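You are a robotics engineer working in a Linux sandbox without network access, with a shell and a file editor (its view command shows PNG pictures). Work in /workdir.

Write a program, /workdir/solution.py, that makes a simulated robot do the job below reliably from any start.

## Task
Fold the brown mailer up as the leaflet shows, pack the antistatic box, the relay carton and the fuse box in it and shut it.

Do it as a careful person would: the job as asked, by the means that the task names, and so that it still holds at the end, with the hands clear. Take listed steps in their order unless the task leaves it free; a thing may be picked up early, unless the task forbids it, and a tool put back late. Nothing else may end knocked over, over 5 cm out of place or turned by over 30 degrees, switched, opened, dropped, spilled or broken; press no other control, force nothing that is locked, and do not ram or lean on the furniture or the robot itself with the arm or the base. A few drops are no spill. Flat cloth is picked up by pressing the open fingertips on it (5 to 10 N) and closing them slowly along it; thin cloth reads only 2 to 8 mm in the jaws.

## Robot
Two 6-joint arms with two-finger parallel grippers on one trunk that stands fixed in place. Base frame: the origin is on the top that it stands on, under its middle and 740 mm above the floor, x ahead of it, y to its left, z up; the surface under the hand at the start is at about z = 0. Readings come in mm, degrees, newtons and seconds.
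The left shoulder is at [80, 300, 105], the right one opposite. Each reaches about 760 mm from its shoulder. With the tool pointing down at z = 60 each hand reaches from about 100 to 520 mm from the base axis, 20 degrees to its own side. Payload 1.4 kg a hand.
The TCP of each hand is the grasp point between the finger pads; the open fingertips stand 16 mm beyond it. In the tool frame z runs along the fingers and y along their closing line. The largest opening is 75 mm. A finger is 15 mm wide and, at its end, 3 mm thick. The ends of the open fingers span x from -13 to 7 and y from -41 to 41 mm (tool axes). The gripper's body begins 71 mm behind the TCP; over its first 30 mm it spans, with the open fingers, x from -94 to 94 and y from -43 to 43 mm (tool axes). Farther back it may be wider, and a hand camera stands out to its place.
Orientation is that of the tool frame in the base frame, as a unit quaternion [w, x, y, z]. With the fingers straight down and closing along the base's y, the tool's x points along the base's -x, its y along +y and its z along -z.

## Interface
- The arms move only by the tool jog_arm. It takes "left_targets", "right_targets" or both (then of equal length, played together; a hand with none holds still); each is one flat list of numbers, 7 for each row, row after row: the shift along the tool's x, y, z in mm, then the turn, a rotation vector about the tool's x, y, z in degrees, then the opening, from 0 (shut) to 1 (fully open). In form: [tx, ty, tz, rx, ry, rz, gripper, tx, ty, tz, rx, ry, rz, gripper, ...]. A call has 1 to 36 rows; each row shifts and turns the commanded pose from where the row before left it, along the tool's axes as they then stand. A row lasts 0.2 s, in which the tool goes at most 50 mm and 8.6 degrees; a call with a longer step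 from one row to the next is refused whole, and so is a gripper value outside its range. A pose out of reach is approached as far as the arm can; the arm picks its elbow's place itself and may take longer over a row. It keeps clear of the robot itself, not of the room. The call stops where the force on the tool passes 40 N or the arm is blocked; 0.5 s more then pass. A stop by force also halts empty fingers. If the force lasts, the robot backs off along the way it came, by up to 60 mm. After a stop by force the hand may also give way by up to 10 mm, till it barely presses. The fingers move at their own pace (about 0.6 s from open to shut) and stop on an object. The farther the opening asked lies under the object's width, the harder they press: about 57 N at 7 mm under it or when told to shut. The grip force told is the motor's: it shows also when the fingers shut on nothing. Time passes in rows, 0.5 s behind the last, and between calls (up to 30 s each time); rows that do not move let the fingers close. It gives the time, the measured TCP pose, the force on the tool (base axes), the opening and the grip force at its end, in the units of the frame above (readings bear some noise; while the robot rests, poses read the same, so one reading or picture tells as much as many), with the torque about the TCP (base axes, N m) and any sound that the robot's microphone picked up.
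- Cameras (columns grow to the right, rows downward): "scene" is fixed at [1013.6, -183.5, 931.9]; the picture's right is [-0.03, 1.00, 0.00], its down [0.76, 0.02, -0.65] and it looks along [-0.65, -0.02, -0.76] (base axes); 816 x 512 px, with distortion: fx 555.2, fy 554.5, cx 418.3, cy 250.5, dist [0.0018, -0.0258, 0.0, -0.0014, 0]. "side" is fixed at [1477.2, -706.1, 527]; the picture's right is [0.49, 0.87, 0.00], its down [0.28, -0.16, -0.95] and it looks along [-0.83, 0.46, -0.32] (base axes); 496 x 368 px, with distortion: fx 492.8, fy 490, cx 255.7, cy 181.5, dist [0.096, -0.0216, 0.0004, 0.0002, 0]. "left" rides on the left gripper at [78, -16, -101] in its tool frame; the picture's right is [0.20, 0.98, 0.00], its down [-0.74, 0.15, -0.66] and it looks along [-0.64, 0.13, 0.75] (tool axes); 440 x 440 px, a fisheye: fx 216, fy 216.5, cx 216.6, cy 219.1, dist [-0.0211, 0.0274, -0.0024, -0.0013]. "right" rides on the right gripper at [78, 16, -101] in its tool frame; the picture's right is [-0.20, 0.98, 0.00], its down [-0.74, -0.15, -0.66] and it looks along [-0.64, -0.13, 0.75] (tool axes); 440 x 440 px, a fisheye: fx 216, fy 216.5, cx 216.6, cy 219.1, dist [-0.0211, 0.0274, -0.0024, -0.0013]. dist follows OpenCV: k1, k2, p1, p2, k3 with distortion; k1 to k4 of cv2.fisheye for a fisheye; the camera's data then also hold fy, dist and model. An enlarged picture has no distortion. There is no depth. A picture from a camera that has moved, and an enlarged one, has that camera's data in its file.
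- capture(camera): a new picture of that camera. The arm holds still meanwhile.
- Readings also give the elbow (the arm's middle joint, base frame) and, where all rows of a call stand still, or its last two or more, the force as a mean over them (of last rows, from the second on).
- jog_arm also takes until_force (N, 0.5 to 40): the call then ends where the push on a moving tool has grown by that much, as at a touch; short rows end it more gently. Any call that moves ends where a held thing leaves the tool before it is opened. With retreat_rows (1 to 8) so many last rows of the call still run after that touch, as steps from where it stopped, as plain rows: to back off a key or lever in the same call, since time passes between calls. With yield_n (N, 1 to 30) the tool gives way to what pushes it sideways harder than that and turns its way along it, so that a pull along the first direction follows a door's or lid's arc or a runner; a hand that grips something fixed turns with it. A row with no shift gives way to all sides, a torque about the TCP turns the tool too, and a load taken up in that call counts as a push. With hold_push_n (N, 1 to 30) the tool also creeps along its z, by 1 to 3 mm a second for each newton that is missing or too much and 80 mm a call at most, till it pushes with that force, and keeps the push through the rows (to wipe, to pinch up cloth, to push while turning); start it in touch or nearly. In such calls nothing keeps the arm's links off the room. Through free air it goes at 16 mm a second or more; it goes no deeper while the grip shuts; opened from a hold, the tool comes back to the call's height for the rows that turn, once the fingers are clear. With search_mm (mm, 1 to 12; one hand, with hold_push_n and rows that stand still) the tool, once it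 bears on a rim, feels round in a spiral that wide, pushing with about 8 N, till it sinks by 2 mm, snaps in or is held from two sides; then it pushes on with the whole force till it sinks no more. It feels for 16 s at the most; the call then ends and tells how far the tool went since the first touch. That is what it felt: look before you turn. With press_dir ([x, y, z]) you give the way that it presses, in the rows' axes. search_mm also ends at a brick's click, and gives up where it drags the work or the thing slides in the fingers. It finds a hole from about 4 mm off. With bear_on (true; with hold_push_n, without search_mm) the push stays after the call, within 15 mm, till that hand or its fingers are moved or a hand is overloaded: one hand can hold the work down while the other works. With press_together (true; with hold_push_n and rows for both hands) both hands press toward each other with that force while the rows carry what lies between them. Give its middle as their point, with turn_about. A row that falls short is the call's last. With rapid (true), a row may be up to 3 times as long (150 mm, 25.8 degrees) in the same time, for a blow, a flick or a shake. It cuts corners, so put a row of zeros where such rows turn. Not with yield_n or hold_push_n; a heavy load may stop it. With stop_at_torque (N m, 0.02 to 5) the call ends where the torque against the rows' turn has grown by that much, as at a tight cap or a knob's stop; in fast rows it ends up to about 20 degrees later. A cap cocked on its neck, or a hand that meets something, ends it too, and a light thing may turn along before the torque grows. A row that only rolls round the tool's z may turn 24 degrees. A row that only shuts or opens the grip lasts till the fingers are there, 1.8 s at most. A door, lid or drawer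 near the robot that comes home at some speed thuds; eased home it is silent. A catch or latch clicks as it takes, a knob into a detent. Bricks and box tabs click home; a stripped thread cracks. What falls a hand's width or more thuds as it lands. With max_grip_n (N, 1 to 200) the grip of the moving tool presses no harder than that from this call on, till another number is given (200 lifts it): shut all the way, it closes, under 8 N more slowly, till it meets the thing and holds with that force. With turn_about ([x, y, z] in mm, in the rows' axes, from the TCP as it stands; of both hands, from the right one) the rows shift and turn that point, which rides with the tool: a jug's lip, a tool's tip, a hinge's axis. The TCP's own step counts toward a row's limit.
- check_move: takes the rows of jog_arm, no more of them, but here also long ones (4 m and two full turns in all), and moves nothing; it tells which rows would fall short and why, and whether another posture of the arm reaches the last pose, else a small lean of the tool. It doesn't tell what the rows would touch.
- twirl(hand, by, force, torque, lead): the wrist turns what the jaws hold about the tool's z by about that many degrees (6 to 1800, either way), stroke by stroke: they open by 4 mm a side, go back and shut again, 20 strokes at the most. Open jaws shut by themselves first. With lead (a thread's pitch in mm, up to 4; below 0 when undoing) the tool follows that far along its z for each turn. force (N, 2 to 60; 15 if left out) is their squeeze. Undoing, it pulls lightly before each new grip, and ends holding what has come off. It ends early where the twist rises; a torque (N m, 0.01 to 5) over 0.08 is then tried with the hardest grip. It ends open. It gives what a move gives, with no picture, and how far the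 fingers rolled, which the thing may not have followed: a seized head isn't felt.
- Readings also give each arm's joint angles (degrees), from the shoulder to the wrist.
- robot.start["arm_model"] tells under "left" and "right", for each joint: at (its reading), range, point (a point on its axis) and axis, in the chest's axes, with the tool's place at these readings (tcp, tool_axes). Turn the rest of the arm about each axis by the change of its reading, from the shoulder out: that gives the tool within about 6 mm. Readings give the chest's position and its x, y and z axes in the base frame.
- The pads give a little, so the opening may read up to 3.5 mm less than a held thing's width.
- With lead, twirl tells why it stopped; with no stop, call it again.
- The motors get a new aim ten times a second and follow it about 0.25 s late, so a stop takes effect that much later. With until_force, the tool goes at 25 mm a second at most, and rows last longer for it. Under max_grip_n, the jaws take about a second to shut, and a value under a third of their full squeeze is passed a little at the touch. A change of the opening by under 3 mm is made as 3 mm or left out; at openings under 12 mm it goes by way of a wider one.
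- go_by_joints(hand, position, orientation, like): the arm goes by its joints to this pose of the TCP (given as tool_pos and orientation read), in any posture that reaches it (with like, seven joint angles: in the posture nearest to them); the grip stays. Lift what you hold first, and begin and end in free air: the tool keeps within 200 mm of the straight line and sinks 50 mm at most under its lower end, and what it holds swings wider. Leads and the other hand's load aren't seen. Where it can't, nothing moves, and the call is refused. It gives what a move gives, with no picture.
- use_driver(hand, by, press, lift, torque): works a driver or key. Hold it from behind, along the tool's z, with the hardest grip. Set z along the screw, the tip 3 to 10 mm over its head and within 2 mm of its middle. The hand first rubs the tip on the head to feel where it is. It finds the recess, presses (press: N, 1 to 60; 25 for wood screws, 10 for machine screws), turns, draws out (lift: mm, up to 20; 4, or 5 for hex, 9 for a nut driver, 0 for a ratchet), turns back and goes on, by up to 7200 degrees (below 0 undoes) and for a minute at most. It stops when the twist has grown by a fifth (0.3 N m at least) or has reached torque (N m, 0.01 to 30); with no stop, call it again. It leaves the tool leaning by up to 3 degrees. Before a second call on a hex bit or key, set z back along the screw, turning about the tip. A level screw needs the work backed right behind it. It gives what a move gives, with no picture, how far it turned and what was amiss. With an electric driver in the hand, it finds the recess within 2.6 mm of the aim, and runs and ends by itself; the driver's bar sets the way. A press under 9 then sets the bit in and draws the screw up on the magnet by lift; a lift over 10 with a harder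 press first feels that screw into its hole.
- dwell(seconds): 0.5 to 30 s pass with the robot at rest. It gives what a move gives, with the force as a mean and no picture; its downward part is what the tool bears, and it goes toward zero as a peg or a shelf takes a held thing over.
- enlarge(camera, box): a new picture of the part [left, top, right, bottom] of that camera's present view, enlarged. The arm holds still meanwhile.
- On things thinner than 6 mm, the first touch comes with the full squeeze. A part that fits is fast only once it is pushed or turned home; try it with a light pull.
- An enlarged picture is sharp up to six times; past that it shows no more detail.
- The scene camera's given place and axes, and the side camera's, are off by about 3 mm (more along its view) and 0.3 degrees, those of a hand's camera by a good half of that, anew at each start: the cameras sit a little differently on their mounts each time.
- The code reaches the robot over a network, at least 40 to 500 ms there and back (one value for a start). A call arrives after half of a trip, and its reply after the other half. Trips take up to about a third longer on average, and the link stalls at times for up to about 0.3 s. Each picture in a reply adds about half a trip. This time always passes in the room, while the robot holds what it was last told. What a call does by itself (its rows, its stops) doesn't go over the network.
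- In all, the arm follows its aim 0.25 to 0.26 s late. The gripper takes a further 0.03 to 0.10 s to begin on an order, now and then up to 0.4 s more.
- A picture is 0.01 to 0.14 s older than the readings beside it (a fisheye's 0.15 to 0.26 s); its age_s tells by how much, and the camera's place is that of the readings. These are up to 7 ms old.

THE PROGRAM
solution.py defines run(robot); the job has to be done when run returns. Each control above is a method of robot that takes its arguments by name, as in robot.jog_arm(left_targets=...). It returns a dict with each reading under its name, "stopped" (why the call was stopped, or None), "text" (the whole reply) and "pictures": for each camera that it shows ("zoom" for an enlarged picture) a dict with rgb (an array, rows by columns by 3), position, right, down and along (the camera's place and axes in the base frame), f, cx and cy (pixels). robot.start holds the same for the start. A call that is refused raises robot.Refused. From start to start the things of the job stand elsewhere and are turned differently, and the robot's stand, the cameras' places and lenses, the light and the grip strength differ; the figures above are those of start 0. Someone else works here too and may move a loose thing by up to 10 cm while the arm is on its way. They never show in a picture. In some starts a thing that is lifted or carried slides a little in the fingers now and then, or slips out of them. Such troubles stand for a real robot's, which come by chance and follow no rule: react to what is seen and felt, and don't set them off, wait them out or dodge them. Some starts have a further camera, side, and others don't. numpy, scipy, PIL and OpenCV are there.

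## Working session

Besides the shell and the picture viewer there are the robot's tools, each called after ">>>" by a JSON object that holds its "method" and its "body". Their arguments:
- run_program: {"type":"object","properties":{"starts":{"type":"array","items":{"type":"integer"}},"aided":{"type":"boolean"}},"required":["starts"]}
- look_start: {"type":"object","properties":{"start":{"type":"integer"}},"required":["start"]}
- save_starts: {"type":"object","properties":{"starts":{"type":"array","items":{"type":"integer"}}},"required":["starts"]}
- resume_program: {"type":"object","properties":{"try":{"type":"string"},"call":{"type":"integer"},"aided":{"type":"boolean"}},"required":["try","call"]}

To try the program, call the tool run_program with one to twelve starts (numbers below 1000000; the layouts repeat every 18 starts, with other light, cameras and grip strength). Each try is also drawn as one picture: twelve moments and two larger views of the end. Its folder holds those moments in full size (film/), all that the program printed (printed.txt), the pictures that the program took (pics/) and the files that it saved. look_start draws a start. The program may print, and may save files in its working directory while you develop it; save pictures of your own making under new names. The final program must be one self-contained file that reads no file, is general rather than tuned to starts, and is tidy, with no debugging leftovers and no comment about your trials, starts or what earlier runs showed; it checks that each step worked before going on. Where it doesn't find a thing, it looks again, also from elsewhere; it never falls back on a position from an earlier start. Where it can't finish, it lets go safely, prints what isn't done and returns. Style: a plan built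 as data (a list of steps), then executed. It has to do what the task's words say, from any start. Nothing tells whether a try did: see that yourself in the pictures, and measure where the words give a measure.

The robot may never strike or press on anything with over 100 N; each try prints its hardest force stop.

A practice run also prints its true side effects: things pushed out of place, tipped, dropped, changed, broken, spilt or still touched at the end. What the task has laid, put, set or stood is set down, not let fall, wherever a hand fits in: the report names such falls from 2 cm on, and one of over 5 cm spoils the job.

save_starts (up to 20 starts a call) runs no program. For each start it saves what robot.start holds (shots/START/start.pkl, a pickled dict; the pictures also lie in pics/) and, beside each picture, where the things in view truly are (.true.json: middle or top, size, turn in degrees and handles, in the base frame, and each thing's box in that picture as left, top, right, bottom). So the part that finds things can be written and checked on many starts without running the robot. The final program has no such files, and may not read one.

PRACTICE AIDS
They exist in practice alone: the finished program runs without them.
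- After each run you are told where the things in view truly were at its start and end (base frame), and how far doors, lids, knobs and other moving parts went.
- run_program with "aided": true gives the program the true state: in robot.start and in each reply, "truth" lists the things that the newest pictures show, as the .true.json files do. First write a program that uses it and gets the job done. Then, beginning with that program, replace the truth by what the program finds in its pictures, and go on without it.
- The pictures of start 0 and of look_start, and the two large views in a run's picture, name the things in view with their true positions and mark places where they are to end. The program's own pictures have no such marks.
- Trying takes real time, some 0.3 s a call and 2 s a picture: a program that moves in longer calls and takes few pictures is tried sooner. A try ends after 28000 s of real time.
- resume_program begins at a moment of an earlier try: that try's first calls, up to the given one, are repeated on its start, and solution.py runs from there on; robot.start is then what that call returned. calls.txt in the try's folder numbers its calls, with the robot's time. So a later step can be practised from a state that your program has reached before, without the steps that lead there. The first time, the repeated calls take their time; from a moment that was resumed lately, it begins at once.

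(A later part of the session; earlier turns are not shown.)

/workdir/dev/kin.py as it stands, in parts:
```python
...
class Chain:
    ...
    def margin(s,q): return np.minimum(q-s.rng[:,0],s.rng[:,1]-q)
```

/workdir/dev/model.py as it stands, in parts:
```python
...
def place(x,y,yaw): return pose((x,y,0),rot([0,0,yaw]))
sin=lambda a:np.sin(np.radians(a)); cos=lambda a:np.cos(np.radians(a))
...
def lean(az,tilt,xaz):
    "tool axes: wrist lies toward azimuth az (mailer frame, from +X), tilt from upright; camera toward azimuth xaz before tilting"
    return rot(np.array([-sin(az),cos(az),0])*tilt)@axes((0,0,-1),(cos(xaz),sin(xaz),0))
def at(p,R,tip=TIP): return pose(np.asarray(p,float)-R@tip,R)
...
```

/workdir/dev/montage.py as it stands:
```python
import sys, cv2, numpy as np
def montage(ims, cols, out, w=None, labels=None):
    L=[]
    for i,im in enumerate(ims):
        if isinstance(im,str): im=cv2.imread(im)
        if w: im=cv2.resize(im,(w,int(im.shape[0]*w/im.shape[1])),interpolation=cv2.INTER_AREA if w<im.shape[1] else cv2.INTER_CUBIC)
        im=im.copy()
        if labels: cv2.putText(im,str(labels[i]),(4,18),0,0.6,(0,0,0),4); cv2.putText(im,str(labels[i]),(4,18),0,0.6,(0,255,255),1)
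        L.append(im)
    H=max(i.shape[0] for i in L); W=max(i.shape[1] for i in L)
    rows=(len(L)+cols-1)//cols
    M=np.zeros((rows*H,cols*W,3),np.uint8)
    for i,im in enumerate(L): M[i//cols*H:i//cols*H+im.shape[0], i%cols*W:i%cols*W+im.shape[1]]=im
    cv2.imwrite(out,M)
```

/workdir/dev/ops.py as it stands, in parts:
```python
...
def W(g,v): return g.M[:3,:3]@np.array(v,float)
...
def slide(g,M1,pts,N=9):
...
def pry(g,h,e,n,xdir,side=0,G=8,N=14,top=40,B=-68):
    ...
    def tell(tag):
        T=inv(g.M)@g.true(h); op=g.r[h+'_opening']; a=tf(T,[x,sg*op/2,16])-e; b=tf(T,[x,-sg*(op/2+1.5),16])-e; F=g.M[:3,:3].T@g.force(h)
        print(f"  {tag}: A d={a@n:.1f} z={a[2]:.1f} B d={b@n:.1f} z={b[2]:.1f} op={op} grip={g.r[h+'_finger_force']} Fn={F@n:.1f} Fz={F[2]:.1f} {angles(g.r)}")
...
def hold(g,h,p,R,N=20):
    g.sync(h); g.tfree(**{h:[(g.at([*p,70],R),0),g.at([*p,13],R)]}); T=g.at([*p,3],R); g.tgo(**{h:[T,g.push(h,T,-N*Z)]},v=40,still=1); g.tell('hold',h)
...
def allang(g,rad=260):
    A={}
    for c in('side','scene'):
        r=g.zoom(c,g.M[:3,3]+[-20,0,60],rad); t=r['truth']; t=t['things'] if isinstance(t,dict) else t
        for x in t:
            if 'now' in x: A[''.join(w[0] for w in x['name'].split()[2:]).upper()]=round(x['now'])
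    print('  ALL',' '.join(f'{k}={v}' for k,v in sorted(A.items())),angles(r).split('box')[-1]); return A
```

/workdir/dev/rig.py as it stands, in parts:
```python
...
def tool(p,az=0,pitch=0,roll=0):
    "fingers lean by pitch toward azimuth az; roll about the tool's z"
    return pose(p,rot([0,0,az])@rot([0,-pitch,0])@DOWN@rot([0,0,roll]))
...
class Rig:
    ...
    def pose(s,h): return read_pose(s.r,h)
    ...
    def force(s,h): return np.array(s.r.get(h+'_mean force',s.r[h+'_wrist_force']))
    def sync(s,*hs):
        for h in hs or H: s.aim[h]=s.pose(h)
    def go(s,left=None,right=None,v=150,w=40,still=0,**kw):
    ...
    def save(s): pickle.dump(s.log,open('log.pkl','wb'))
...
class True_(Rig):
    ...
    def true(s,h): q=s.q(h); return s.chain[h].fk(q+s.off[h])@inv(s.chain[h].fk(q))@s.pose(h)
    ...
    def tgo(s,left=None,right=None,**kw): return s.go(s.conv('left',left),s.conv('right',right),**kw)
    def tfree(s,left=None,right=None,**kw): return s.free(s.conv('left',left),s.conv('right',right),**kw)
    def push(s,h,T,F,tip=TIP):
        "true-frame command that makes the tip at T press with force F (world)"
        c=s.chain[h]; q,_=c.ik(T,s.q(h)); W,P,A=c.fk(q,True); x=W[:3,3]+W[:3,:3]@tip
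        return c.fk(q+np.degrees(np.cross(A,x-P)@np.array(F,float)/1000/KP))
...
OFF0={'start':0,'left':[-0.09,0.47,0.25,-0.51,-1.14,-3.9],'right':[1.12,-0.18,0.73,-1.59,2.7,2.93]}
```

View /workdir/start0/pics/000_scene.png

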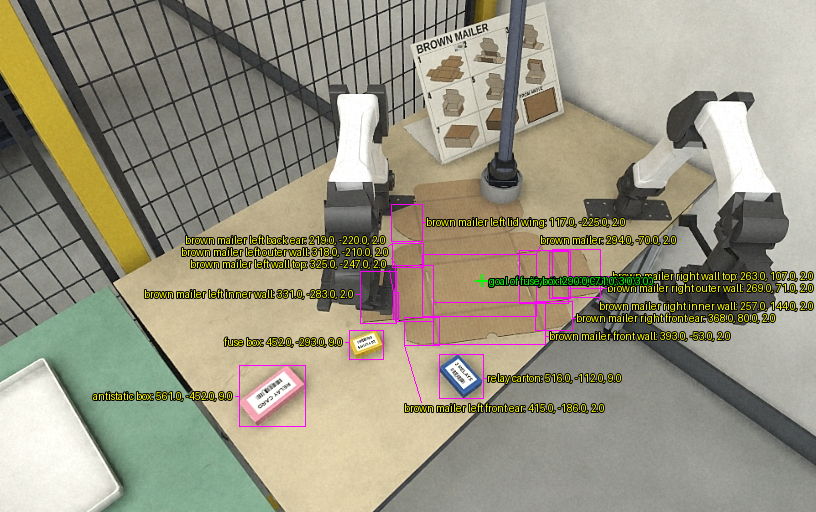

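```bash
cd /workdir; tail -5 runs/018_start0/calls.txt; ls runs/018_start0 runs/018_start0/pics | head -60; ls out; cat dev/cam.py dev/flat.py dev/o.sh dev/z.sh; cat shots/0/pics/*scene*.true.json | head -c 5000
```

```text
89 109.0 s enlarge
90 109.2 s enlarge
91 111.0 s jog_arm
92 111.1 s enlarge
93 111.2 s enlarge
runs/018_start0:
calls.txt
film
film.png
log.pkl
out.txt
pics
printed.txt
solution.py
state.pkl

runs/018_start0/pics:
088_zoom.json
088_zoom.png
089_zoom.json
089_zoom.png
091_zoom.json
091_zoom.png
092_zoom.json
092_zoom.png
095_zoom.json
095_zoom.png
096_zoom.json
096_zoom.png
098_zoom.json
098_zoom.png
099_zoom.json
099_zoom.png
101_zoom.json
101_zoom.png
102_zoom.json
102_zoom.png
105_zoom.json
105_zoom.png
106_zoom.json
106_zoom.png
109_zoom.json
109_zoom.png
110_zoom.json
110_zoom.png
112_zoom.json
112_zoom.png
113_zoom.json
113_zoom.png
cal.pkl
m1.png
m2.png
import numpy as np, cv2, json
def load(path):
    p=json.load(open(path.replace('.png','.json')))
    for k in('position','right','down','along','dist'):
        if k in p: p[k]=np.array(p[k],float)
    p['rgb']=cv2.imread(path)[:,:,::-1].copy()
    return p
def project(p,P):
    P=np.asarray(P,float); d=P-p['position']
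    x=d@p['right']; y=d@p['down']; z=d@p['along']
    fy=p.get('fy',p['f']); m=p.get('model')
    if m=='fisheye':
        r=np.hypot(x,y)+1e-12; t=np.arctan2(r,z); k=p['dist']
        td=t*(1+k[0]*t**2+k[1]*t**4+k[2]*t**6+k[3]*t**8); u=x/r*td; v=y/r*td
    else:
        u=x/z; v=y/z
        if m=='radial':
            k=p['dist']; r2=u*u+v*v; g=1+k[0]*r2+k[1]*r2**2+k[4]*r2**3
            u,v=u*g+2*k[2]*u*v+k[3]*(r2+2*u*u), v*g+k[2]*(r2+2*v*v)+2*k[3]*u*v
    return np.stack([p['f']*u+p['cx'],fy*v+p['cy']],-1)
def rect(p,o,ex,ey,xr,yr,s):
    xs=np.arange(xr[0],xr[1],1/s); ys=np.arange(yr[1],yr[0],-1/s)
    X,Y=np.meshgrid(xs,ys); P=np.asarray(o)+X[...,None]*np.asarray(ex)+Y[...,None]*np.asarray(ey)
    uv=project(p,P).astype(np.float32)
    return cv2.remap(p['rgb'],uv[...,0],uv[...,1],cv2.INTER_CUBIC)
def grid(im,xr,yr,s,step=50,col=(0,255,255)):
    im=im.copy(); o=im.copy()
    for x in range(int(np.ceil(xr[0]/step))*step,int(xr[1]),step):
        u=int(round((x-xr[0])*s)); cv2.line(o,(u,0),(u,im.shape[0]),col,1); cv2.putText(im,str(x),(u+2,10),0,0.35,col,1); cv2.putText(o,str(x),(u+2,10),0,0.35,col,1)
    for y in range(int(np.ceil(yr[0]/step))*step,int(yr[1]),step):
        v=int(round((yr[1]-y)*s)); cv2.line(o,(0,v),(im.shape[1],v),col,1); cv2.putText(im,str(y),(0,v-2),0,0.35,col,1); cv2.putText(o,str(y),(0,v-2),0,0.35,col,1)
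    return cv2.addWeighted(im,0.7,o,0.3,0)
import numpy as np, cv2
from cam import project
from kin import *
from scipy.ndimage import map_coordinates, gaussian_filter1d
def arc(c,r,a0,a1,n): t=np.radians(np.linspace(a0,a1,n)); return list(np.c_[c[0]+r*np.cos(t),c[1]+r*np.sin(t)])
HALF=np.array([*arc((0,-134),11,90,0,4),(105,-134),(105,-132.5),(142,-130),(166,-117),(166,-73),(163,-69.5),(176.3,-68),(176.3,-63.6),(248,-60),(248,-46.5),(250,-45),(250,-25),(248,-23),(248,23),(250,25),(250,45),(248,46.5),(248,60),(176.3,63.6),(176.3,68),(163,69.5),(166,73),(166,117),(142,130),(105,132.5),(105,134.6),(100,136),(112,140),(124,148),(140,165),(155.4,190),(155.4,236),(97,257),(97,263.3),(92.8,263.3),*arc((70.8,303.5),22,0,90,5)])
OUT=np.vstack([HALF,HALF[::-1]*[-1,1]])
def samples(poly,step,closed=True,minlen=8):
    P=[];N=[]
    for a,b in zip(poly,np.roll(poly,-1,0) if closed else poly[1:]):
        L=np.linalg.norm(b-a)
        if L<minlen: continue
        t=(b-a)/L; n=max(1,int((L-3)/step))
        for s in (np.arange(n)+.5)/n: P.append(a+(1.5+s*(L-3))*t); N.append([t[1],-t[0]])
    return np.array(P),np.array(N)
def feat(rgb):
    x=np.log(cv2.GaussianBlur(rgb.astype(np.float32),(0,0),0.7)+6)
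    return x
def camT(p): return pose(p['position'],np.c_[p['right'],p['down'],p['along']])
def withT(p,T): return dict(p,position=T[:3,3],right=T[:3,0],down=T[:3,1],along=T[:3,2])
def match(p,F,M,reach,step=6):
    "silhouette points of the flat blank at pose M, matched in picture p; returns model pts, image pts, normals, weights"
    P,N=samples(OUT,step); C=(inv(M)@np.r_[p['position'],1])[:3]
    z=np.where(((C[:2]-P)*N).sum(1)>0,0,3.)
    X=np.c_[P,z]; W=X@M[:3,:3].T+M[:3,3]; Tn=np.c_[-N[:,1],N[:,0],0*z]@M[:3,:3].T; Nn=np.c_[N,0*z]@M[:3,:3].T
    u=project(p,W); t=project(p,W+Tn)-u; t/=np.linalg.norm(t,axis=1)[:,None]; n=np.c_[t[:,1],-t[:,0]]; n*=np.sign(((project(p,W+Nn)-u)*n).sum(1))[:,None]
    s=np.arange(-reach-4,reach+4.01,0.5); Q=u[:,None]+s[None,:,None]*n[:,None]
    prof=0
    for k in(-2,0,2): prof=prof+np.stack([map_coordinates(F[...,c],[Q[...,1]+k*t[:,1:],Q[...,0]+k*t[:,:1]],order=1,mode='nearest') for c in range(3)],-1)/3
    red=prof[...,0]-prof[...,1]; lum=prof.mean(-1)
    g=-gaussian_filter1d(red,2,axis=1,order=1)*2*3+0.5*np.clip(gaussian_filter1d(lum,2,axis=1,order=1)*2,-0.05,0.2)
    inner=np.roll(red,6,1); inl=np.roll(lum,8,1); outl=np.roll(lum,-6,1)
    g=g*(inner>np.percentile(red,75)-0.06)*(outl>np.median(lum)-0.5)
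    g=g[:,8:-8]; ss=s[8:-8]; i=g.argmax(1); best=g.max(1)
    ii=np.clip(i,1,len(ss)-2); r=np.arange(len(i)); a,b,c=g[r,ii-1],g[r,ii],g[r,ii+1]
    off=ss[ii]+0.25*np.clip((a-c)/(a-2*b+c-1e-9),-2,2)
    hh,ww=F.shape[:2]; ok=(best>0.025)&(i==ii)&(u[:,0]>5)&(u[:,0]<ww-5)&(u[:,1]>5)&(u[:,1]<hh-5)&((W-p['position'])@p['along']>20)
    return X[ok],(u+off[:,None]*n)[ok],n[ok]
def fitcam(p,M,reaches=(24,16,10,5,3,3),sig=(15,4)):
    from scipy.optimize import least_squares
    F=feat(p['rgb']); T0=camT(p); x=np.zeros(6)
    mk=lambda x:withT(p,T0@pose(x[:3],rot(x[3:])))
    for R in reaches:
        X,U,n=match(mk(x),F,M,R); W=X@M[:3,:3].T+M[:3,3]
        f=lambda x:np.r_[((project(mk(x),W)-U)*n).sum(1),x[:3]/sig[0],x[3:]/sig[1]]
        o=least_squares(f,x,loss='cauchy',f_scale=max(0.5,R/8)); x=o.x
    return mk(x),f(x)[:-6],(X,U,n)
cd /workdir; python3 -c "
import glob,pickle
S={}
for f in sorted(glob.glob('runs/*/state.pkl'))[-40:]: S.update(pickle.load(open(f,'rb')))
pickle.dump(S,open('dev/states.pkl','wb'))"
R=$(ls runs | tail -1 | cut -d_ -f1); for d in runs/${R}_*; do echo "== $d"; cat $d/out.txt; tail -5 $d/printed.txt | cut -c1-300; done
cd /workdir; python3 -c "
import sys,glob; sys.path.insert(0,'dev')
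from montage import *
R=sorted(glob.glob('runs/*'))[-1]
f=sorted(glob.glob(R+'/pics/*zoom*.png')); idx=eval('$1'); f=[f[i] for i in idx] if idx else f
montage(f,${2:-3},'out/m1.png',w=${3:-560},labels=[x.split('/')[-1][:3] for x in f])
"
{"time_s": 0.0, "things": [{"name": "brown mailer", "centre": [294.0, -70.0, 2.0], "size": [216.0, 133.0, 3.0], "yaw": 100.0, "tilt": 0, "foot_top_z": [0.0, 3.0], "box": [422, 254, 536, 316]}, {"name": "antistatic box", "centre": [561.0, -452.0, 9.0], "size": [105.0, 54.0, 18.0], "yaw": -44.0, "tilt": 0, "foot_top_z": [0.0, 18.0], "box": [239, 365, 305, 426]}, {"name": "brown mailer inside", "top": [290.0, -71.0, 3.0], "size": [172.0, 106.0], "yaw": 100.0}, {"name": "relay carton", "centre": [516.0, -112.0, 9.0], "size": [70.0, 45.0, 18.0], "yaw": 39.0, "tilt": 0, "foot_top_z": [0.0, 18.0], "box": [439, 354, 483, 398]}, {"name": "fuse box", "centre": [452.0, -293.0, 9.0], "size": [56.0, 36.0, 17.0], "yaw": -65.0, "tilt": 0, "foot_top_z": [0.0, 17.0], "box": [349, 330, 383, 359]}, {"name": "brown mailer left inner wall", "centre": [331.0, -283.0, 2.0], "handles": [[335.0, -309.0, 2.0]], "moves": "turns", "axis": [-0.99, -0.17, 0.0], "pivot": [325.0, -250.0, 2.0], "now": 0.0, "shut_open": [90.0, 0.0], "box": [360, 271, 396, 323]}, {"name": "brown mailer left wall top", "centre": [325.0, -247.0, 2.0], "moves": "turns", "axis": [-0.99, -0.17, 0.0], "pivot": [324.0, -244.0, 2.0], "now": 0.0, "shut_open": [90.0, 0.0], "box": [393, 292, 398, 319]}, {"name": "brown mailer left front ear", "centre": [415.0, -186.0, 2.0], "handles": [[415.0, -211.0, 2.0]], "moves": "turns", "axis": [-0.99, -0.17, 0.0], "pivot": [411.0, -156.0, 2.0], "now": -0.0, "shut_open": [90.0, 0.0], "box": [404, 317, 439, 345]}, {"name": "brown mailer left outer wall", "centre":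 [318.0, -210.0, 2.0], "moves": "turns", "axis": [-0.99, -0.17, 0.0], "pivot": [312.0, -177.0, 2.0], "now": 0.0, "shut_open": [90.0, 0.0], "box": [395, 265, 433, 321]}, {"name": "brown mailer left back ear", "centre": [219.0, -220.0, 2.0], "handles": [[227.0, -243.0, 2.0]], "moves": "turns", "axis": [-0.99, -0.17, 0.0], "pivot": [212.0, -191.0, 2.0], "now": 0.0, "shut_open": [90.0, 0.0], "box": [392, 243, 423, 267]}, {"name": "brown mailer right inner wall", "centre": [257.0, 144.0, 2.0], "handles": [[252.0, 169.0, 2.0]], "moves": "turns", "axis": [0.99, 0.17, 0.0], "pivot": [262.0, 111.0, 2.0], "now": 0.0, "shut_open": [90.0, 0.0], "box": [552, 249, 600, 297]}, {"name": "brown mailer right front ear", "centre": [368.0, 80.0, 2.0], "handles": [[360.0, 103.0, 2.0]], "moves": "turns", "axis": [0.99, 0.17, 0.0], "pivot": [375.0, 51.0, 2.0], "now": -0.0, "shut_open": [90.0, 0.0], "box": [535, 301, 572, 330]}, {"name": "brown mailer right wall top", "centre": [263.0, 107.0, 2.0], "moves": "turns", "axis": [0.99, 0.17, 0.0], "pivot": [264.0, 104.0, 2.0], "now": 0.0, "shut_open": [90.0, 0.0], "box": [549, 251, 570, 298]}, {"name": "brown mailer front wall", "centre": [393.0, -53.0, 2.0], "moves": "turns", "axis": [0.17, -0.99, 0.0], "pivot": [359.0, -58.0, 2.0], "now": 0.0, "shut_open": [90.0, 0.0], "box": [433, 302, 545, 344]}, {"name": "brown mailer right outer wall", "centre": [269.0, 71.0, 2.0], "moves": "turns", "axis": [0.99, 0.17, 0.0], "pivot": [275.0, 37.0, 2.0], "now": 0.0, "shut_open": [90.0, 0.0], "box": [519, 250, 568, 303]}, {"name": "brown mailer left lid wing", "centre": [117.0, -225.0, 2.0], "handles": [[108.0, -252.0, 2.0]], "moves": "turns", "axis": [-0.99, -0.17, 0.0], "pivot": [115.0, -199.0, 2.0], "now": 0.0, "shut_open": [90.0, 0.0], "box": [391, 204, 422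, 241]}]}
```

```bash
cd /workdir; dev/z.sh "[-2,-1]" 2 640; cat runs/018_start0/out.txt | tail -12
```

```text
roll 100 0 0 t=98.1 | l tip=[121.3  42.5 138.6] lag=[ 2.6  1.  -7.2] F=[-2.1  1.1 -1.8] o=2.0 | RLW=-1 LWT=2 LOW=1 LFE=1 RBE=-39 LBE=-39 L=7 box=[391.0, -65.0, 4.0] 97.0 tilt 2
  ALL L=7 LBE=-39 LFE=1 LIW=0 LLW=0 LOW=1 LWT=2 RBE=-39 RLW=-1 ROW=0 RWT=0 =[391.0, -65.0, 4.0] 97.0 tilt 2
roll 90 -20 15 t=100.1 | l tip=[122.7  85.6 137.6] lag=[ 0.4 -3.4 -5.5] F=[-1.5 -3.  -1.3] o=2.0 | RLW=14 LWT=3 LOW=-2 LFE=1 RBE=-39 LBE=-40 L=-10 TF=-15 box=[391.0, -65.0, 7.0] 97.0 tilt 1
  ALL L=-10 LBE=-40 LFE=1 LIW=0 LOW=-2 LWT=3 RBE=-39 RLW=14 ROW=0 RWT=0 TF=-15 =[391.0, -65.0, 7.0] 97.0 tilt 1
roll 90 -40 25 t=101.9 | l tip=[123.  109.9 132.3] lag=[ -1.4 -10.4  -6. ] F=[ 0.5  2.7 -1.6] o=2.0 | RLW=23 LWT=7 LOW=-6 LFE=1 RBE=-39 LBE=-40 L=-19 TF=-15 BW=71 box=[391.0, -65.0, 12.0] 97.0 tilt 1
  ALL BW=71 L=-19 LBE=-40 LFE=1 LIW=0 LOW=-6 LWT=7 RBE=-39 RLW=23 ROW=0 TF=-15 =[391.0, -65.0, 12.0] 97.0 tilt 1
roll 90 -60 40 t=103.8 | l tip=[119.6 130.1 122.4] lag=[ -1.8 -16.1  -5.4] F=[ 2.4  2.4 -1.1] o=2.0 | RLW=38 LWT=8 LOW=-7 LFE=1 RBE=-39 LBE=-40 L=-37 TF=-15 BW=69 box=[389.0, -67.0, 12.0] 98.0 tilt 1
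  ALL BW=69 L=-37 LBE=-40 LFE=1 LIW=0 LOW=-7 LWT=8 RBE=-39 RLW=38 ROW=0 TF=-15 =[389.0, -67.0, 12.0] 98.0 tilt 1
roll 85 -30 20 t=106.0 | l tip=[120.9 107.8 131.5] lag=[ 1.5 -5.9 -4.5] F=[-4.   0.  -1.7] o=2.0 | RLW=20 LWT=4 LOW=-3 LFE=1 RBE=-39 LBE=-38 L=-23 TF=-15 BW=77 box=[387.0, -67.0, 7.0] 98.0 tilt 1
  ALL BW=77 L=-23 LBE=-38 LFE=1 LIW=0 LOW=-3 LWT=4 RBE=-39 RLW=20 ROW=0 TF=-15 =[387.0, -67.0, 7.0] 98.0 tilt 1
  ALL LBE=-38 LFE=1 LIW=0 LLW=0 LOW=0 LWT=2 RBE=-39 RIW=0 RLW=6 ROW=0 RWT=0 =[387.0, -67.0, 2.0] 98.0 tilt 0
  ALL LBE=-38 LFE=1 LIW=0 LLW=0 LOW=0 LWT=1 RBE=-39 RIW=0 RLW=6 ROW=0 RWT=0 =[388.0, -70.0, 2.0] 98.0 tilt 0
```

View /workdir/out/m1.png

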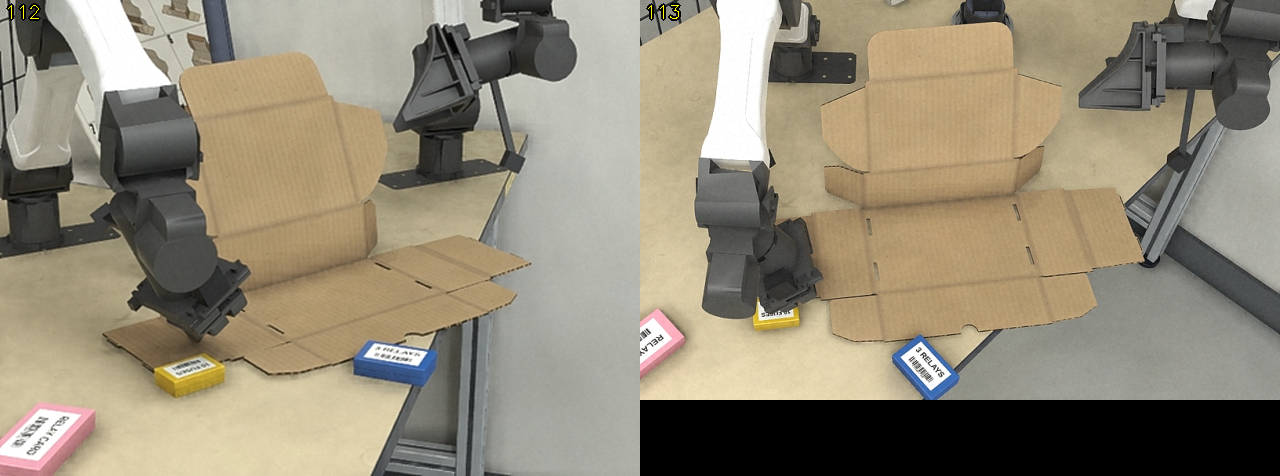

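```bash
cd /workdir; dev/o.sh >/dev/null; cat >> dev/ops.py <<'E'
def home(g,**kw):
    g.sync(); g.tgo(**{h:g.at([230*s,-20,170],lean(90-90*s,25,90-90*s)) for h,s in(('left',1),('right',-1)) if not kw or h in kw})
def front(g,h,X=-65,N=22):
    R=lean(180,35,180) if h=='right' else lean(0,35,0)
    def P(th):
        if th<=90: return [X,-66.6-67.5*cos(th)-4.5+6*cos(th),max(3,1.5+67.5*sin(th)-15)]
        return [X,-66.6-53*cos(th)-4.5*sin(th),1.5+53*sin(th)-3*cos(th)]
    g.sync(h); p=np.array(P(15))-[0,16,0]
    g.tfree(**{h:[(g.at(p+[0,0,80],R),0),g.at(p+[0,0,1],R)]}); g.tell('by',h)
    for th in(15,30,45,60,75,90,105,120,135,150):
        g.tgo(**{h:g.at(P(th),R)},v=50); g.tell(f'front {th}',h)
    T=g.at(P(160),R); g.tgo(**{h:g.push(h,T,N*W(g,[0,sin(160),cos(160)]))},v=40,still=12); g.tell('press',h); allang(g)
    g.tgo(**{h:[g.at(P(th),R) for th in(150,120,90)]+[g.at(np.array(P(90))+[0,-15,50],R)]},v=80)
E
cat > solution.py <<'E'
import sys; sys.path.insert(0,'/workdir/dev')
from ops import *
def run(robot):
    out=open('out.txt','w'); sys.stdout=out
    g=True_(robot,OFF0); g.M=place(388,-70,98)
    g.sync(); g.tgo(right=pose([0,0,60])@g.true('right'),left=g.at([230,-20,170],lean(0,25,0)))
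    slide(g,place(275,-30,90),{'left':(145,0),'right':(-145,0)}); home(g); allang(g)
    pry(g,'left',(250,-35),(1,0),(0,1),top=40); home(g)
    pry(g,'right',(-250,-35),(-1,0),(0,1),top=40); home(g); allang(g)
    pry(g,'right',(-60,-134),(0,-1),(-1,0),top=40); home(g); allang(g)
    hold(g,'left',(85,30),lean(-30,25,0))
    front(g,'right'); allang(g)
    g.save(); out.close()
E
```

```text
(no output)
```

>>> {"method": "resume_program", "body": {"try": "018_start0", "call": 91, "aided": true}}

```text
start 0: the program ran to its end; ended at 219 s after 72 calls; force stops 0; side effects: spares mailer is still touched; picture: runs/019_start0/film.png
truly, at the start (base frame, mm): brown mailer middle [294.0, -70.0, 2.0], turned 100.0 degrees; antistatic box middle [561.0, -452.0, 9.0], turned -44.0 degrees; brown mailer inside top [290.0, -71.0, 3.0], turned 100.0 degrees; relay carton middle [516.0, -112.0, 9.0], turned 39.0 degrees; fuse box middle [452.0, -293.0, 9.0], turned -65.0 degrees; brown mailer left inner wall middle [331.0, -283.0, 2.0], turned to 0.0 degrees (shut 90.0, open 0.0); brown mailer left wall top middle [325.0, -247.0, 2.0], turned to 0.0 degrees (shut 90.0, open 0.0); brown mailer left front ear middle [415.0, -186.0, 2.0], turned to -0.0 degrees (shut 90.0, open 0.0); brown mailer left outer wall middle [318.0, -210.0, 2.0], turned to 0.0 degrees (shut 90.0, open 0.0); brown mailer left back ear middle [219.0, -220.0, 2.0], turned to 0.0 degrees (shut 90.0, open 0.0); brown mailer right inner wall middle [257.0, 144.0, 2.0], turned to 0.0 degrees (shut 90.0, open 0.0); brown mailer right front ear middle [368.0, 80.0, 2.0], turned to -0.0 degrees (shut 90.0, open 0.0); brown mailer right wall top middle [263.0, 107.0, 2.0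], turned to 0.0 degrees (shut 90.0, open 0.0); brown mailer front wall middle [393.0, -53.0, 2.0], turned to 0.0 degrees (shut 90.0, open 0.0); brown mailer right outer wall middle [269.0, 71.0, 2.0], turned to 0.0 degrees (shut 90.0, open 0.0); brown mailer left lid wing middle [117.0, -225.0, 2.0], turned to 0.0 degrees (shut 90.0, open 0.0)
truly, at the end (base frame, mm): brown mailer middle [282.0, -36.0, 2.0], turned 92.0 degrees; antistatic box middle [561.0, -452.0, 9.0], turned -44.0 degrees; brown mailer inside top [278.0, -36.0, 3.0], turned 92.0 degrees; relay carton middle [574.0, -108.0, 9.0], turned 40.0 degrees; fuse box middle [503.0, -290.0, 9.0], turned -81.0 degrees; brown mailer right outer wall middle [278.0, 107.0, 2.0], turned to 0.2 degrees (shut 90.0, open 0.0); brown mailer right back ear middle [190.0, 91.0, 31.0], turned to -37.1 degrees (shut 90.0, open 0.0); brown mailer right wall top middle [277.0, 144.0, 2.0], turned to -0.7 degrees (shut 90.0, open 0.0); brown mailer back wall middle [211.0, -38.0, 35.0], turned to 82.1 degrees (shut 90.0, open 0.0); brown mailer left front ear middle [385.0, -168.0, 9.0], turned to 0.8 degrees (shut 90.0, open 0.0); brown mailer right front ear middle [377.0, 102.0, 9.0], turned to 0.3 degrees (shut 90.0, open 0.0); brown mailer right inner wall middle [276.0, 180.0, 9.0], turned to 13.1 degrees (shut 90.0, open 0.0); brown mailer front wall middle [382.0, -33.0, 9.0], turned to 12.4 degrees (shut 90.0, open 0.0); brown mailer right lid wing middle [181.0, 84.0, 131.0], turned to 5.4 degrees (shut 90.0, open 0.0); brown mailer left outer wall middle [286.0, -178.0, 2.0], turned to 0.1 degrees (shut 90.0, open 0.0); brown mailer lid middle [182.0, -38.0, 129.0], turned to -14.1 degrees (shut 90.0, open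 0.0)
truly, parts that move: brown mailer left inner wall turns from 90 (shut) to 0 (open) degrees: 0 at the start, 0 to 38.5 on the way, 13.4 at the end; brown mailer left wall top turns from 90 (shut) to 0 (open) degrees: 0 at the start, -1.1 to 8.1 on the way, -0.7 at the end; brown mailer left front ear turns from 90 (shut) to 0 (open) degrees: -0 at the start, -0 to 1.4 on the way, 0.8 at the end; brown mailer left outer wall turns from 90 (shut) to 0 (open) degrees: 0 at the start, -7.4 to 1.4 on the way, 0.1 at the end; brown mailer left back ear turns from 90 (shut) to 0 (open) degrees: 0 at the start, -76.2 to 0 on the way, -36.9 at the end; brown mailer right inner wall turns from 90 (shut) to 0 (open) degrees: 0 at the start, -0.1 to 38 on the way, 13.1 at the end; brown mailer right front ear turns from 90 (shut) to 0 (open) degrees: -0 at the start, -0 to 0.5 on the way, 0.3 at the end; brown mailer right wall top turns from 90 (shut) to 0 (open) degrees: 0 at the start, -1 to 4.6 on the way, -0.7 at the end
```

```bash
cd /workdir; dev/o.sh | cut -c1-230
```

```text
== runs/019_start0
restored (111.0, (264.4, 109.3, 145.9)) now 111.0 [264.1 109.4 145.7]
off {'left': array([-2.3,  1.7, -0. ]), 'right': array([-1. , -0.6, -0. ])}
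err {'left': array([-8.9,  3.3,  0. ]), 'right': array([-4.5,  0.6,  0. ])} LBE=-37 RBE=-37 LFE=1 box=[294.0, -36.0, 2.0] 92.0 tilt 0
err {'left': array([0.2, 0.6, 0. ]), 'right': array([ 1.9, -1.9,  0. ])} LBE=-37 RBE=-37 LFE=1 box=[286.0, -33.0, 2.0] 92.0 tilt 0
slid LBE=-37 RBE=-37 RLW=6 box=[286.0, -33.0, 2.0] 92.0 tilt 0
  !!unreachable right [ 314.2 -267.6  185.1] 0.0 [  0.5  -1.9  92.   90.6  65.  -91.7]
  NOTE right hand out of reach, approached as far as the arm can: row 6 (row 6: joint 4 at its end (1 is at the shoulder); short by 21.0 mm and 2.0 degrees)
  ALL LBE=-37 LFE=1 LIW=0 LLW=0 LOW=0 LWT=0 RBE=-37 RIW=0 RLW=6 ROW=0 RWT=0 =[286.0, -33.0, 2.0] 92.0 tilt 0
  down: A d=10.9 z=-5.3 B d=-65.3 z=-2.0 op=74.8 grip=0.1 Fn=1.3 Fz=11.1 RBE=-37 LBE=-37 RLW=6 box=[286.0, -33.0, 2.0] 92.0 tilt 0
  shut: A d=2.6 z=-5.6 B d=-64.4 z=-2.0 op=65.6 grip=11.9 Fn=2.3 Fz=10.5 RBE=-37 LBE=-37 RLW=6 box=[287.0, -32.0, 2.0] 92.0 tilt 0
  tilt 10: A d=1.1 z=10.6 B d=-65.0 z=-1.0 op=65.6 grip=11.9 Fn=0.5 Fz=14.8 RIW=12 RWT=2 RBE=-37 RLW=6 LBE=-37 box=[287.0, -32.0, 2.0] 92.0 tilt 0
  tilt 20: A d=-2.6 z=22.6 B d=-65.7 z=-0.2 op=65.6 grip=11.6 Fn=4.0 Fz=11.8 RIW=18 RWT=5 RBE=-37 RLW=6 LBE=-37 box=[287.0, -32.0, 2.0] 92.0 tilt 0
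  tilt 30: A d=-8.3 z=33.1 B d=-66.8 z=0.3 op=65.6 grip=10.8 Fn=3.7 Fz=11.5 RIW=28 RWT=5 RBE=-37 RLW=6 LBE=-37 box=[287.0, -32.0, 2.0] 92.0 tilt 0
  tilt 40: A d=-15.8 z=42.7 B d=-67.8 z=0.6 op=65.3 grip=11.1 Fn=3.7 Fz=13.3 RIW=38 RWT=5 RBE=-37 RLW=6 LBE=-37 box=[287.0, -33.0, 2.0] 92.0 tilt 0
  open: A d=-10.0 z=48.4 B d=-67.9 z=-0.3 op=74.1 grip=0.2 Fn=2.1 Fz=13.9 RIW=13 RWT=-1 RBE=-37 RLW=6 LBE=-37 box=[287.0, -32.0, 2.0] 92.0 tilt 0
  !!unreachable left [315.8 159.3  84.4] 0.0 [ 39.   36.6  76.4  95.9 119.   48.6]
  NOTE left hand out of reach, approached as far as the arm can: row 3 (row 3: joint 4 at its end (1 is at the shoulder); short by 17.0 mm and 0.0 degrees)
  off: A d=-10.5 z=57.8 B d=-68.7 z=8.0 op=75.1 grip=0.1 Fn=1.6 Fz=0.1 RIW=13 RWT=-1 RBE=-37 RLW=6 LBE=-37 box=[287.0, -33.0, 2.0] 92.0 tilt 0
  !!unreachable right [ 315.2 -267.6  185.1] 0.0 [  0.5  -1.7  91.8  90.6  65.  -91.7]
  NOTE right hand out of reach, approached as far as the arm can: row 4 (row 4: joint 4 at its end (1 is at the shoulder); short by 4.0 mm and 0.0 degrees)
  down: A d=11.4 z=-3.1 B d=-64.5 z=-0.5 op=74.5 grip=0.0 Fn=-2.1 Fz=12.8 RIW=13 RWT=-1 LFE=1 RBE=-37 LBE=-37 RLW=6 box=[287.0, -33.0, 2.0] 92.0 tilt 0
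  shut: A d=3.2 z=-3.2 B d=-60.4 z=-1.3 op=62.2 grip=8.7 Fn=1.8 Fz=11.7 RIW=13 RWT=-1 LFE=1 LBE=-37 RBE=-37 RLW=6 box=[287.0, -35.0, 2.0] 92.0 tilt 0
  tilt 10: A d=2.2 z=12.0 B d=-60.3 z=-0.1 op=62.2 grip=8.7 Fn=2.4 Fz=12.3 LIW=12 LWT=1 RIW=13 RWT=-1 LFE=1 LBE=-37 RBE=-37 RLW=6 box=[287.0, -35.0, 2.0] 92.0 tilt 0
  tilt 20: A d=-1.4 z=23.3 B d=-61.1 z=1.2 op=62.2 grip=8.8 Fn=3.2 Fz=12.7 LIW=19 LWT=4 RIW=13 RWT=-1 LFE=1 LBE=-37 RBE=-37 RLW=6 box=[287.0, -35.0, 2.0] 92.0 tilt 0
  tilt 30: A d=-8.0 z=34.3 B d=-63.0 z=2.1 op=62.2 grip=8.5 Fn=2.5 Fz=12.9 LIW=29 LWT=4 RIW=13 RWT=-1 LFE=1 LBE=-37 RBE=-37 RLW=6 box=[287.0, -35.0, 2.0] 92.0 tilt 0
  tilt 40: A d=-14.8 z=43.6 B d=-63.6 z=2.7 op=62.2 grip=8.3 Fn=4.2 Fz=13.4 LIW=38 LWT=4 RIW=13 RWT=-1 LFE=1 LBE=-37 RBE=-37 RLW=6 box=[287.0, -35.0, 2.0] 92.0 tilt 0
  open: A d=-9.0 z=49.1 B d=-66.4 z=-0.1 op=74.1 grip=0.0 Fn=1.9 Fz=13.5 LIW=13 LWT=-1 RIW=13 RWT=-1 LFE=1 LBE=-37 RBE=-37 RLW=6 box=[287.0, -35.0, 2.0] 92.0 tilt 0
  off: A d=-1.9 z=87.8 B d=-78.5 z=86.7 op=75.1 grip=0.0 Fn=-1.8 Fz=1.3 RIW=13 RWT=-1 LIW=13 LWT=-1 LFE=1 RBE=-37 RLW=6 box=[287.0, -35.0, 2.0] 92.0 tilt 0
  !!unreachable right [ 315.2 -269.6  185.1] 0.0 [  0.   -1.7  91.8  90.8  65.  -92.2]
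  NOTE right hand out of reach, approached as far as the arm can: row 12 (row 12: joint 4 at its end (1 is at the shoulder); short by 10.0 mm and 8.0 degrees)
  ALL LBE=-37 LFE=1 LIW=13 LLW=0 LOW=0 LWT=-1 RBE=-37 RIW=13 RLW=6 ROW=0 RWT=-1 =[287.0, -35.0, 2.0] 92.0 tilt 0
  down: A d=7.5 z=-3.4 B d=-68.7 z=0.8 op=74.8 grip=0.0 Fn=-2.0 Fz=14.8 LFE=1 LWT=-1 RLW=6 RIW=13 BW=82 LIW=13 RWT=-1 LBE=-37 box=[287.0, -35.0, 2.0] 92.0 tilt 0
  shut: A d=2.3 z=-3.4 B d=-65.4 z=-0.3 op=66.3 grip=5.2 Fn=2.3 Fz=13.6 LFE=1 LWT=-1 RLW=6 RIW=13 BW=82 LIW=13 RWT=-1 LBE=-37 box=[288.0, -35.0, 2.0] 92.0 tilt 0
  tilt 10: A d=-0.0 z=11.1 B d=-64.5 z=0.2 op=63.9 grip=9.1 Fn=2.4 Fz=12.8 FW=12 LFE=1 LWT=-1 RLW=6 BW=82 RIW=13 LIW=13 RWT=-1 LBE=-37 box=[287.0, -35.0, 2.0] 92.0 tilt 0
  tilt 20: A d=-3.4 z=22.1 B d=-64.8 z=0.4 op=63.6 grip=8.1 Fn=3.3 Fz=13.7 FW=22 LFE=1 LWT=-1 RLW=6 BW=82 RIW=13 LIW=13 RWT=-1 LBE=-37 box=[287.0, -35.0, 2.0] 92.0 tilt 0
  tilt 30: A d=-8.9 z=32.3 B d=-65.6 z=0.3 op=63.6 grip=8.4 Fn=4.9 Fz=12.9 FW=32 LFE=1 LWT=-1 BW=82 RLW=6 RIW=13 LIW=13 LBE=-37 RWT=-1 box=[287.0, -35.0, 2.0] 92.0 tilt 0
  tilt 40: A d=-28.0 z=27.0 B d=-62.9 z=-0.3 op=42.8 grip=0.1 Fn=2.0 Fz=7.5 FW=10 LFE=1 LWT=-1 BW=82 RLW=6 LIW=13 LBE=-37 RIW=13 RWT=-1 box=[289.0, -35.0, 2.0] 93.0 tilt 0
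  open: A d=-9.1 z=47.9 B d=-66.3 z=-1.5 op=74.1 grip=0.1 Fn=2.9 Fz=11.2 FW=10 LFE=1 LWT=-1 BW=82 RLW=5 RIW=13 LIW=13 LBE=-37 RWT=-1 box=[288.0, -34.0, 2.0] 93.0 tilt 0
  off: A d=-3.8 z=89.2 B d=-80.4 z=89.1 op=75.1 grip=0.1 Fn=-5.8 Fz=-2.3 FW=10 LFE=1 RLW=5 RIW=13 LWT=-1 BW=82 RWT=-1 L=-14 LIW=13 box=[286.0, -35.0, 2.0] 92.0 tilt 0
  !!unreachable right [ 314.2 -269.6  185.1] 0.0 [  0.   -1.9  92.   90.8  65.  -92.2]
  NOTE right hand out of reach, approached as far as the arm can: row 7 (row 7: joint 4 at its end (1 is at the shoulder); short by 19.0 mm and 2.0 degrees)
  ALL LBE=-37 LFE=1 LIW=13 LLW=0 LOW=0 LWT=-1 RBE=-37 RIW=13 RLW=5 ROW=0 RWT=-1 =[286.0, -35.0, 2.0] 92.0 tilt 0
hold t=194.2 | l tip=[85.6 23.3  0.7] lag=[ 29.7  13.3 -33.2] F=[ 0.2  1.4 18.4] o=0.0 | RBE=-37 RWT=-1 BW=82 RIW=13 RLW=5 FW=10 L=-14 LIW=13 box=[284.0, -35.0, 2.0] 92.0 tilt 0
by t=198.5 | r tip=[ -63.1 -147.3    5.3] lag=[-1.8  0.7 -0.3] F=[-0.7 -1.3  0.4] o=12.9 | LFE=1 RBE=-37 FW=9 RWT=-1 BW=82 RIW=13 RLW=5 L=-14 box=[284.0, -35.0, 2.0] 92.0 tilt 0
front 15 t=199.5 | r tip=[ -64.4 -138.7    0. ] lag=[-0.4  7.9  4.1] F=[ 0.1 -2.9  0.2] o=0.3 | LFE=1 RBE=-37 FW=9 RWT=-1 BW=82 RIW=13 RLW=5 L=-14 box=[284.0, -35.0, 2.0] 92.0 tilt 0
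front 30 t=200.5 | r tip=[ -64.9 -135.1   12.7] lag=[ 0.1 10.4  7.7] F=[ 0.3 -2.2 -2.2] o=0.3 | LFE=1 RBE=-37 FW=17 RWT=-1 BW=82 RIW=13 RLW=5 L=-14 box=[284.0, -35.0, 2.0] 92.0 tilt 0
front 45 t=201.5 | r tip=[ -66.  -122.4   26.5] lag=[0.9 7.4 7.8] F=[ 1.4 -3.4  0.7] o=0.7 | LFE=1 RBE=-37 FW=12 RWT=-1 BW=82 RIW=13 RLW=5 L=-14 box=[283.0, -36.0, 2.0] 92.0 tilt 0
front 60 t=202.5 | r tip=[ -66.4 -105.8   37.4] lag=[1.2 3.9 7.6] F=[ 0.5 -2.7 -0.7] o=0.7 | LFE=1 RBE=-37 FW=12 RWT=-1 BW=82 RIW=13 RLW=5 LWT=-1 box=[283.0, -36.0, 2.0] 92.0 tilt 0
front 75 t=203.5 | r tip=[-66.3 -90.6  44.2] lag=[1.3 3.5 7.5] F=[ 1.  -5.3 -0.9] o=0.7 | LFE=1 RBE=-37 FW=12 RWT=-1 BW=82 RIW=13 RLW=5 LWT=-1 box=[283.0, -36.0, 2.0] 92.0 tilt 0
front 90 t=204.5 | r tip=[-65.5 -71.9  46.5] lag=[0.3 1.  7.5] F=[-0.  -4.   1.2] o=0.7 | RBE=-37 LFE=1 RWT=-1 FW=12 BW=82 RIW=13 RLW=5 LWT=-1 box=[283.0, -36.0, 2.0] 92.0 tilt 0
front 105 t=205.5 | r tip=[-65.5 -57.1  46.5] lag=[0.4 0.1 6.9] F=[ 0.5 -1.4 -1.3] o=0.7 | RBE=-37 LFE=1 RWT=-1 FW=12 BW=82 RIW=13 LWT=-1 RLW=5 box=[283.0, -36.0, 2.0] 92.0 tilt 0
front 120 t=206.5 | r tip=[-65.4 -44.8  42.5] lag=[0.3 1.  6.3] F=[ 1.5 -3.9  0. ] o=0.7 | RBE=-37 RWT=-1 LFE=1 FW=12 BW=82 RIW=13 LWT=-1 RLW=5 box=[283.0, -36.0, 2.0] 92.0 tilt 0
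front 135 t=207.5 | r tip=[-65.6 -33.1  34.9] lag=[0.5 1.  6.2] F=[ 0.1 -1.2  0.3] o=0.7 | RBE=-37 RWT=-1 LFE=1 BW=82 FW=12 LWT=-1 RIW=13 LBE=-37 box=[283.0, -36.0, 2.0] 92.0 tilt 0
front 150 t=208.5 | r tip=[-66.3 -23.7  24.3] lag=[1.2 0.9 6.3] F=[-0.6 -0.3  1.5] o=0.7 | RBE=-37 RWT=-1 LFE=1 BW=82 FW=12 LWT=-1 LBE=-37 RIW=13 box=[283.0, -36.0, 2.0] 92.0 tilt 0
press t=214.7 | r tip=[-93.   28.9  -0.7] lag=[-24.6  53.  -18.9] F=[-0.7 -5.2 18.9] o=0.7 | LBE=-37 RBE=-37 LWT=-1 RWT=-1 BW=82 LIW=13 LFE=1 RIW=13 box=[282.0, -36.0, 2.0] 92.0 tilt 0
  ALL BW=82 LBE=-37 LFE=1 LIW=13 LOW=0 LWT=-1 RBE=-37 RFE=0 RIW=13 ROW=0 RWT=-1 =[282.0, -36.0, 2.0] 92.0 tilt 0
  ALL BW=82 FW=12 L=-14 LFE=1 LOW=0 RBE=-37 RFE=0 RIW=13 RLW=5 ROW=0 RWT=-1 =[282.0, -36.0, 2.0] 92.0 tilt 0
```

```bash
cd /workdir
cat > solution.py <<'E'
import sys; sys.path.insert(0,'/workdir/dev')
from ops import *
def run(robot):
    out=open('out.txt','w'); sys.stdout=out
    g=Rig(robot); rs=np.random.RandomState(1); D=[]
    m=robot.start['arm_model']; g.chain={h:Chain(m[h]) for h in H}
    def rec(k): D.append({'k':k,**{h:(g.aim[h].copy(),g.pose(h),g.q(h),g.force(h)) for h in H}})
    rec('start'); g.go(left=g.aim['left'],right=g.aim['right'],still=3); rec('still')
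    for i in range(12):
        T={}
        for h,s in(('left',1),('right',-1)):
            while 1:
                t=tool([rs.uniform(220,400),s*rs.uniform(170,330),rs.uniform(80,160)],-s*rs.uniform(0,70),rs.uniform(15,50),rs.uniform(-40,40))
                q,e=g.chain[h].ik(t,g.q(h))
                if e<.1 and g.chain[h].margin(q).min()>12: break
            T[h]=t
        g.go(**T); rec('big')
        for j in range(4):
            a=(20,10,5,3)[j]
            g.go(**{h:g.aim[h]@pose(rs.uniform(-a,a,3),rot(rs.uniform(-a,a,3)/4)) for h in H},v=60); rec(a)
        if i%4==0: g.go(left=g.aim['left'],right=g.aim['right'],still=5); rec('still')
    pickle.dump((D,m),open('id.pkl','wb')); out.close()
E
```

```text
(no output)
```

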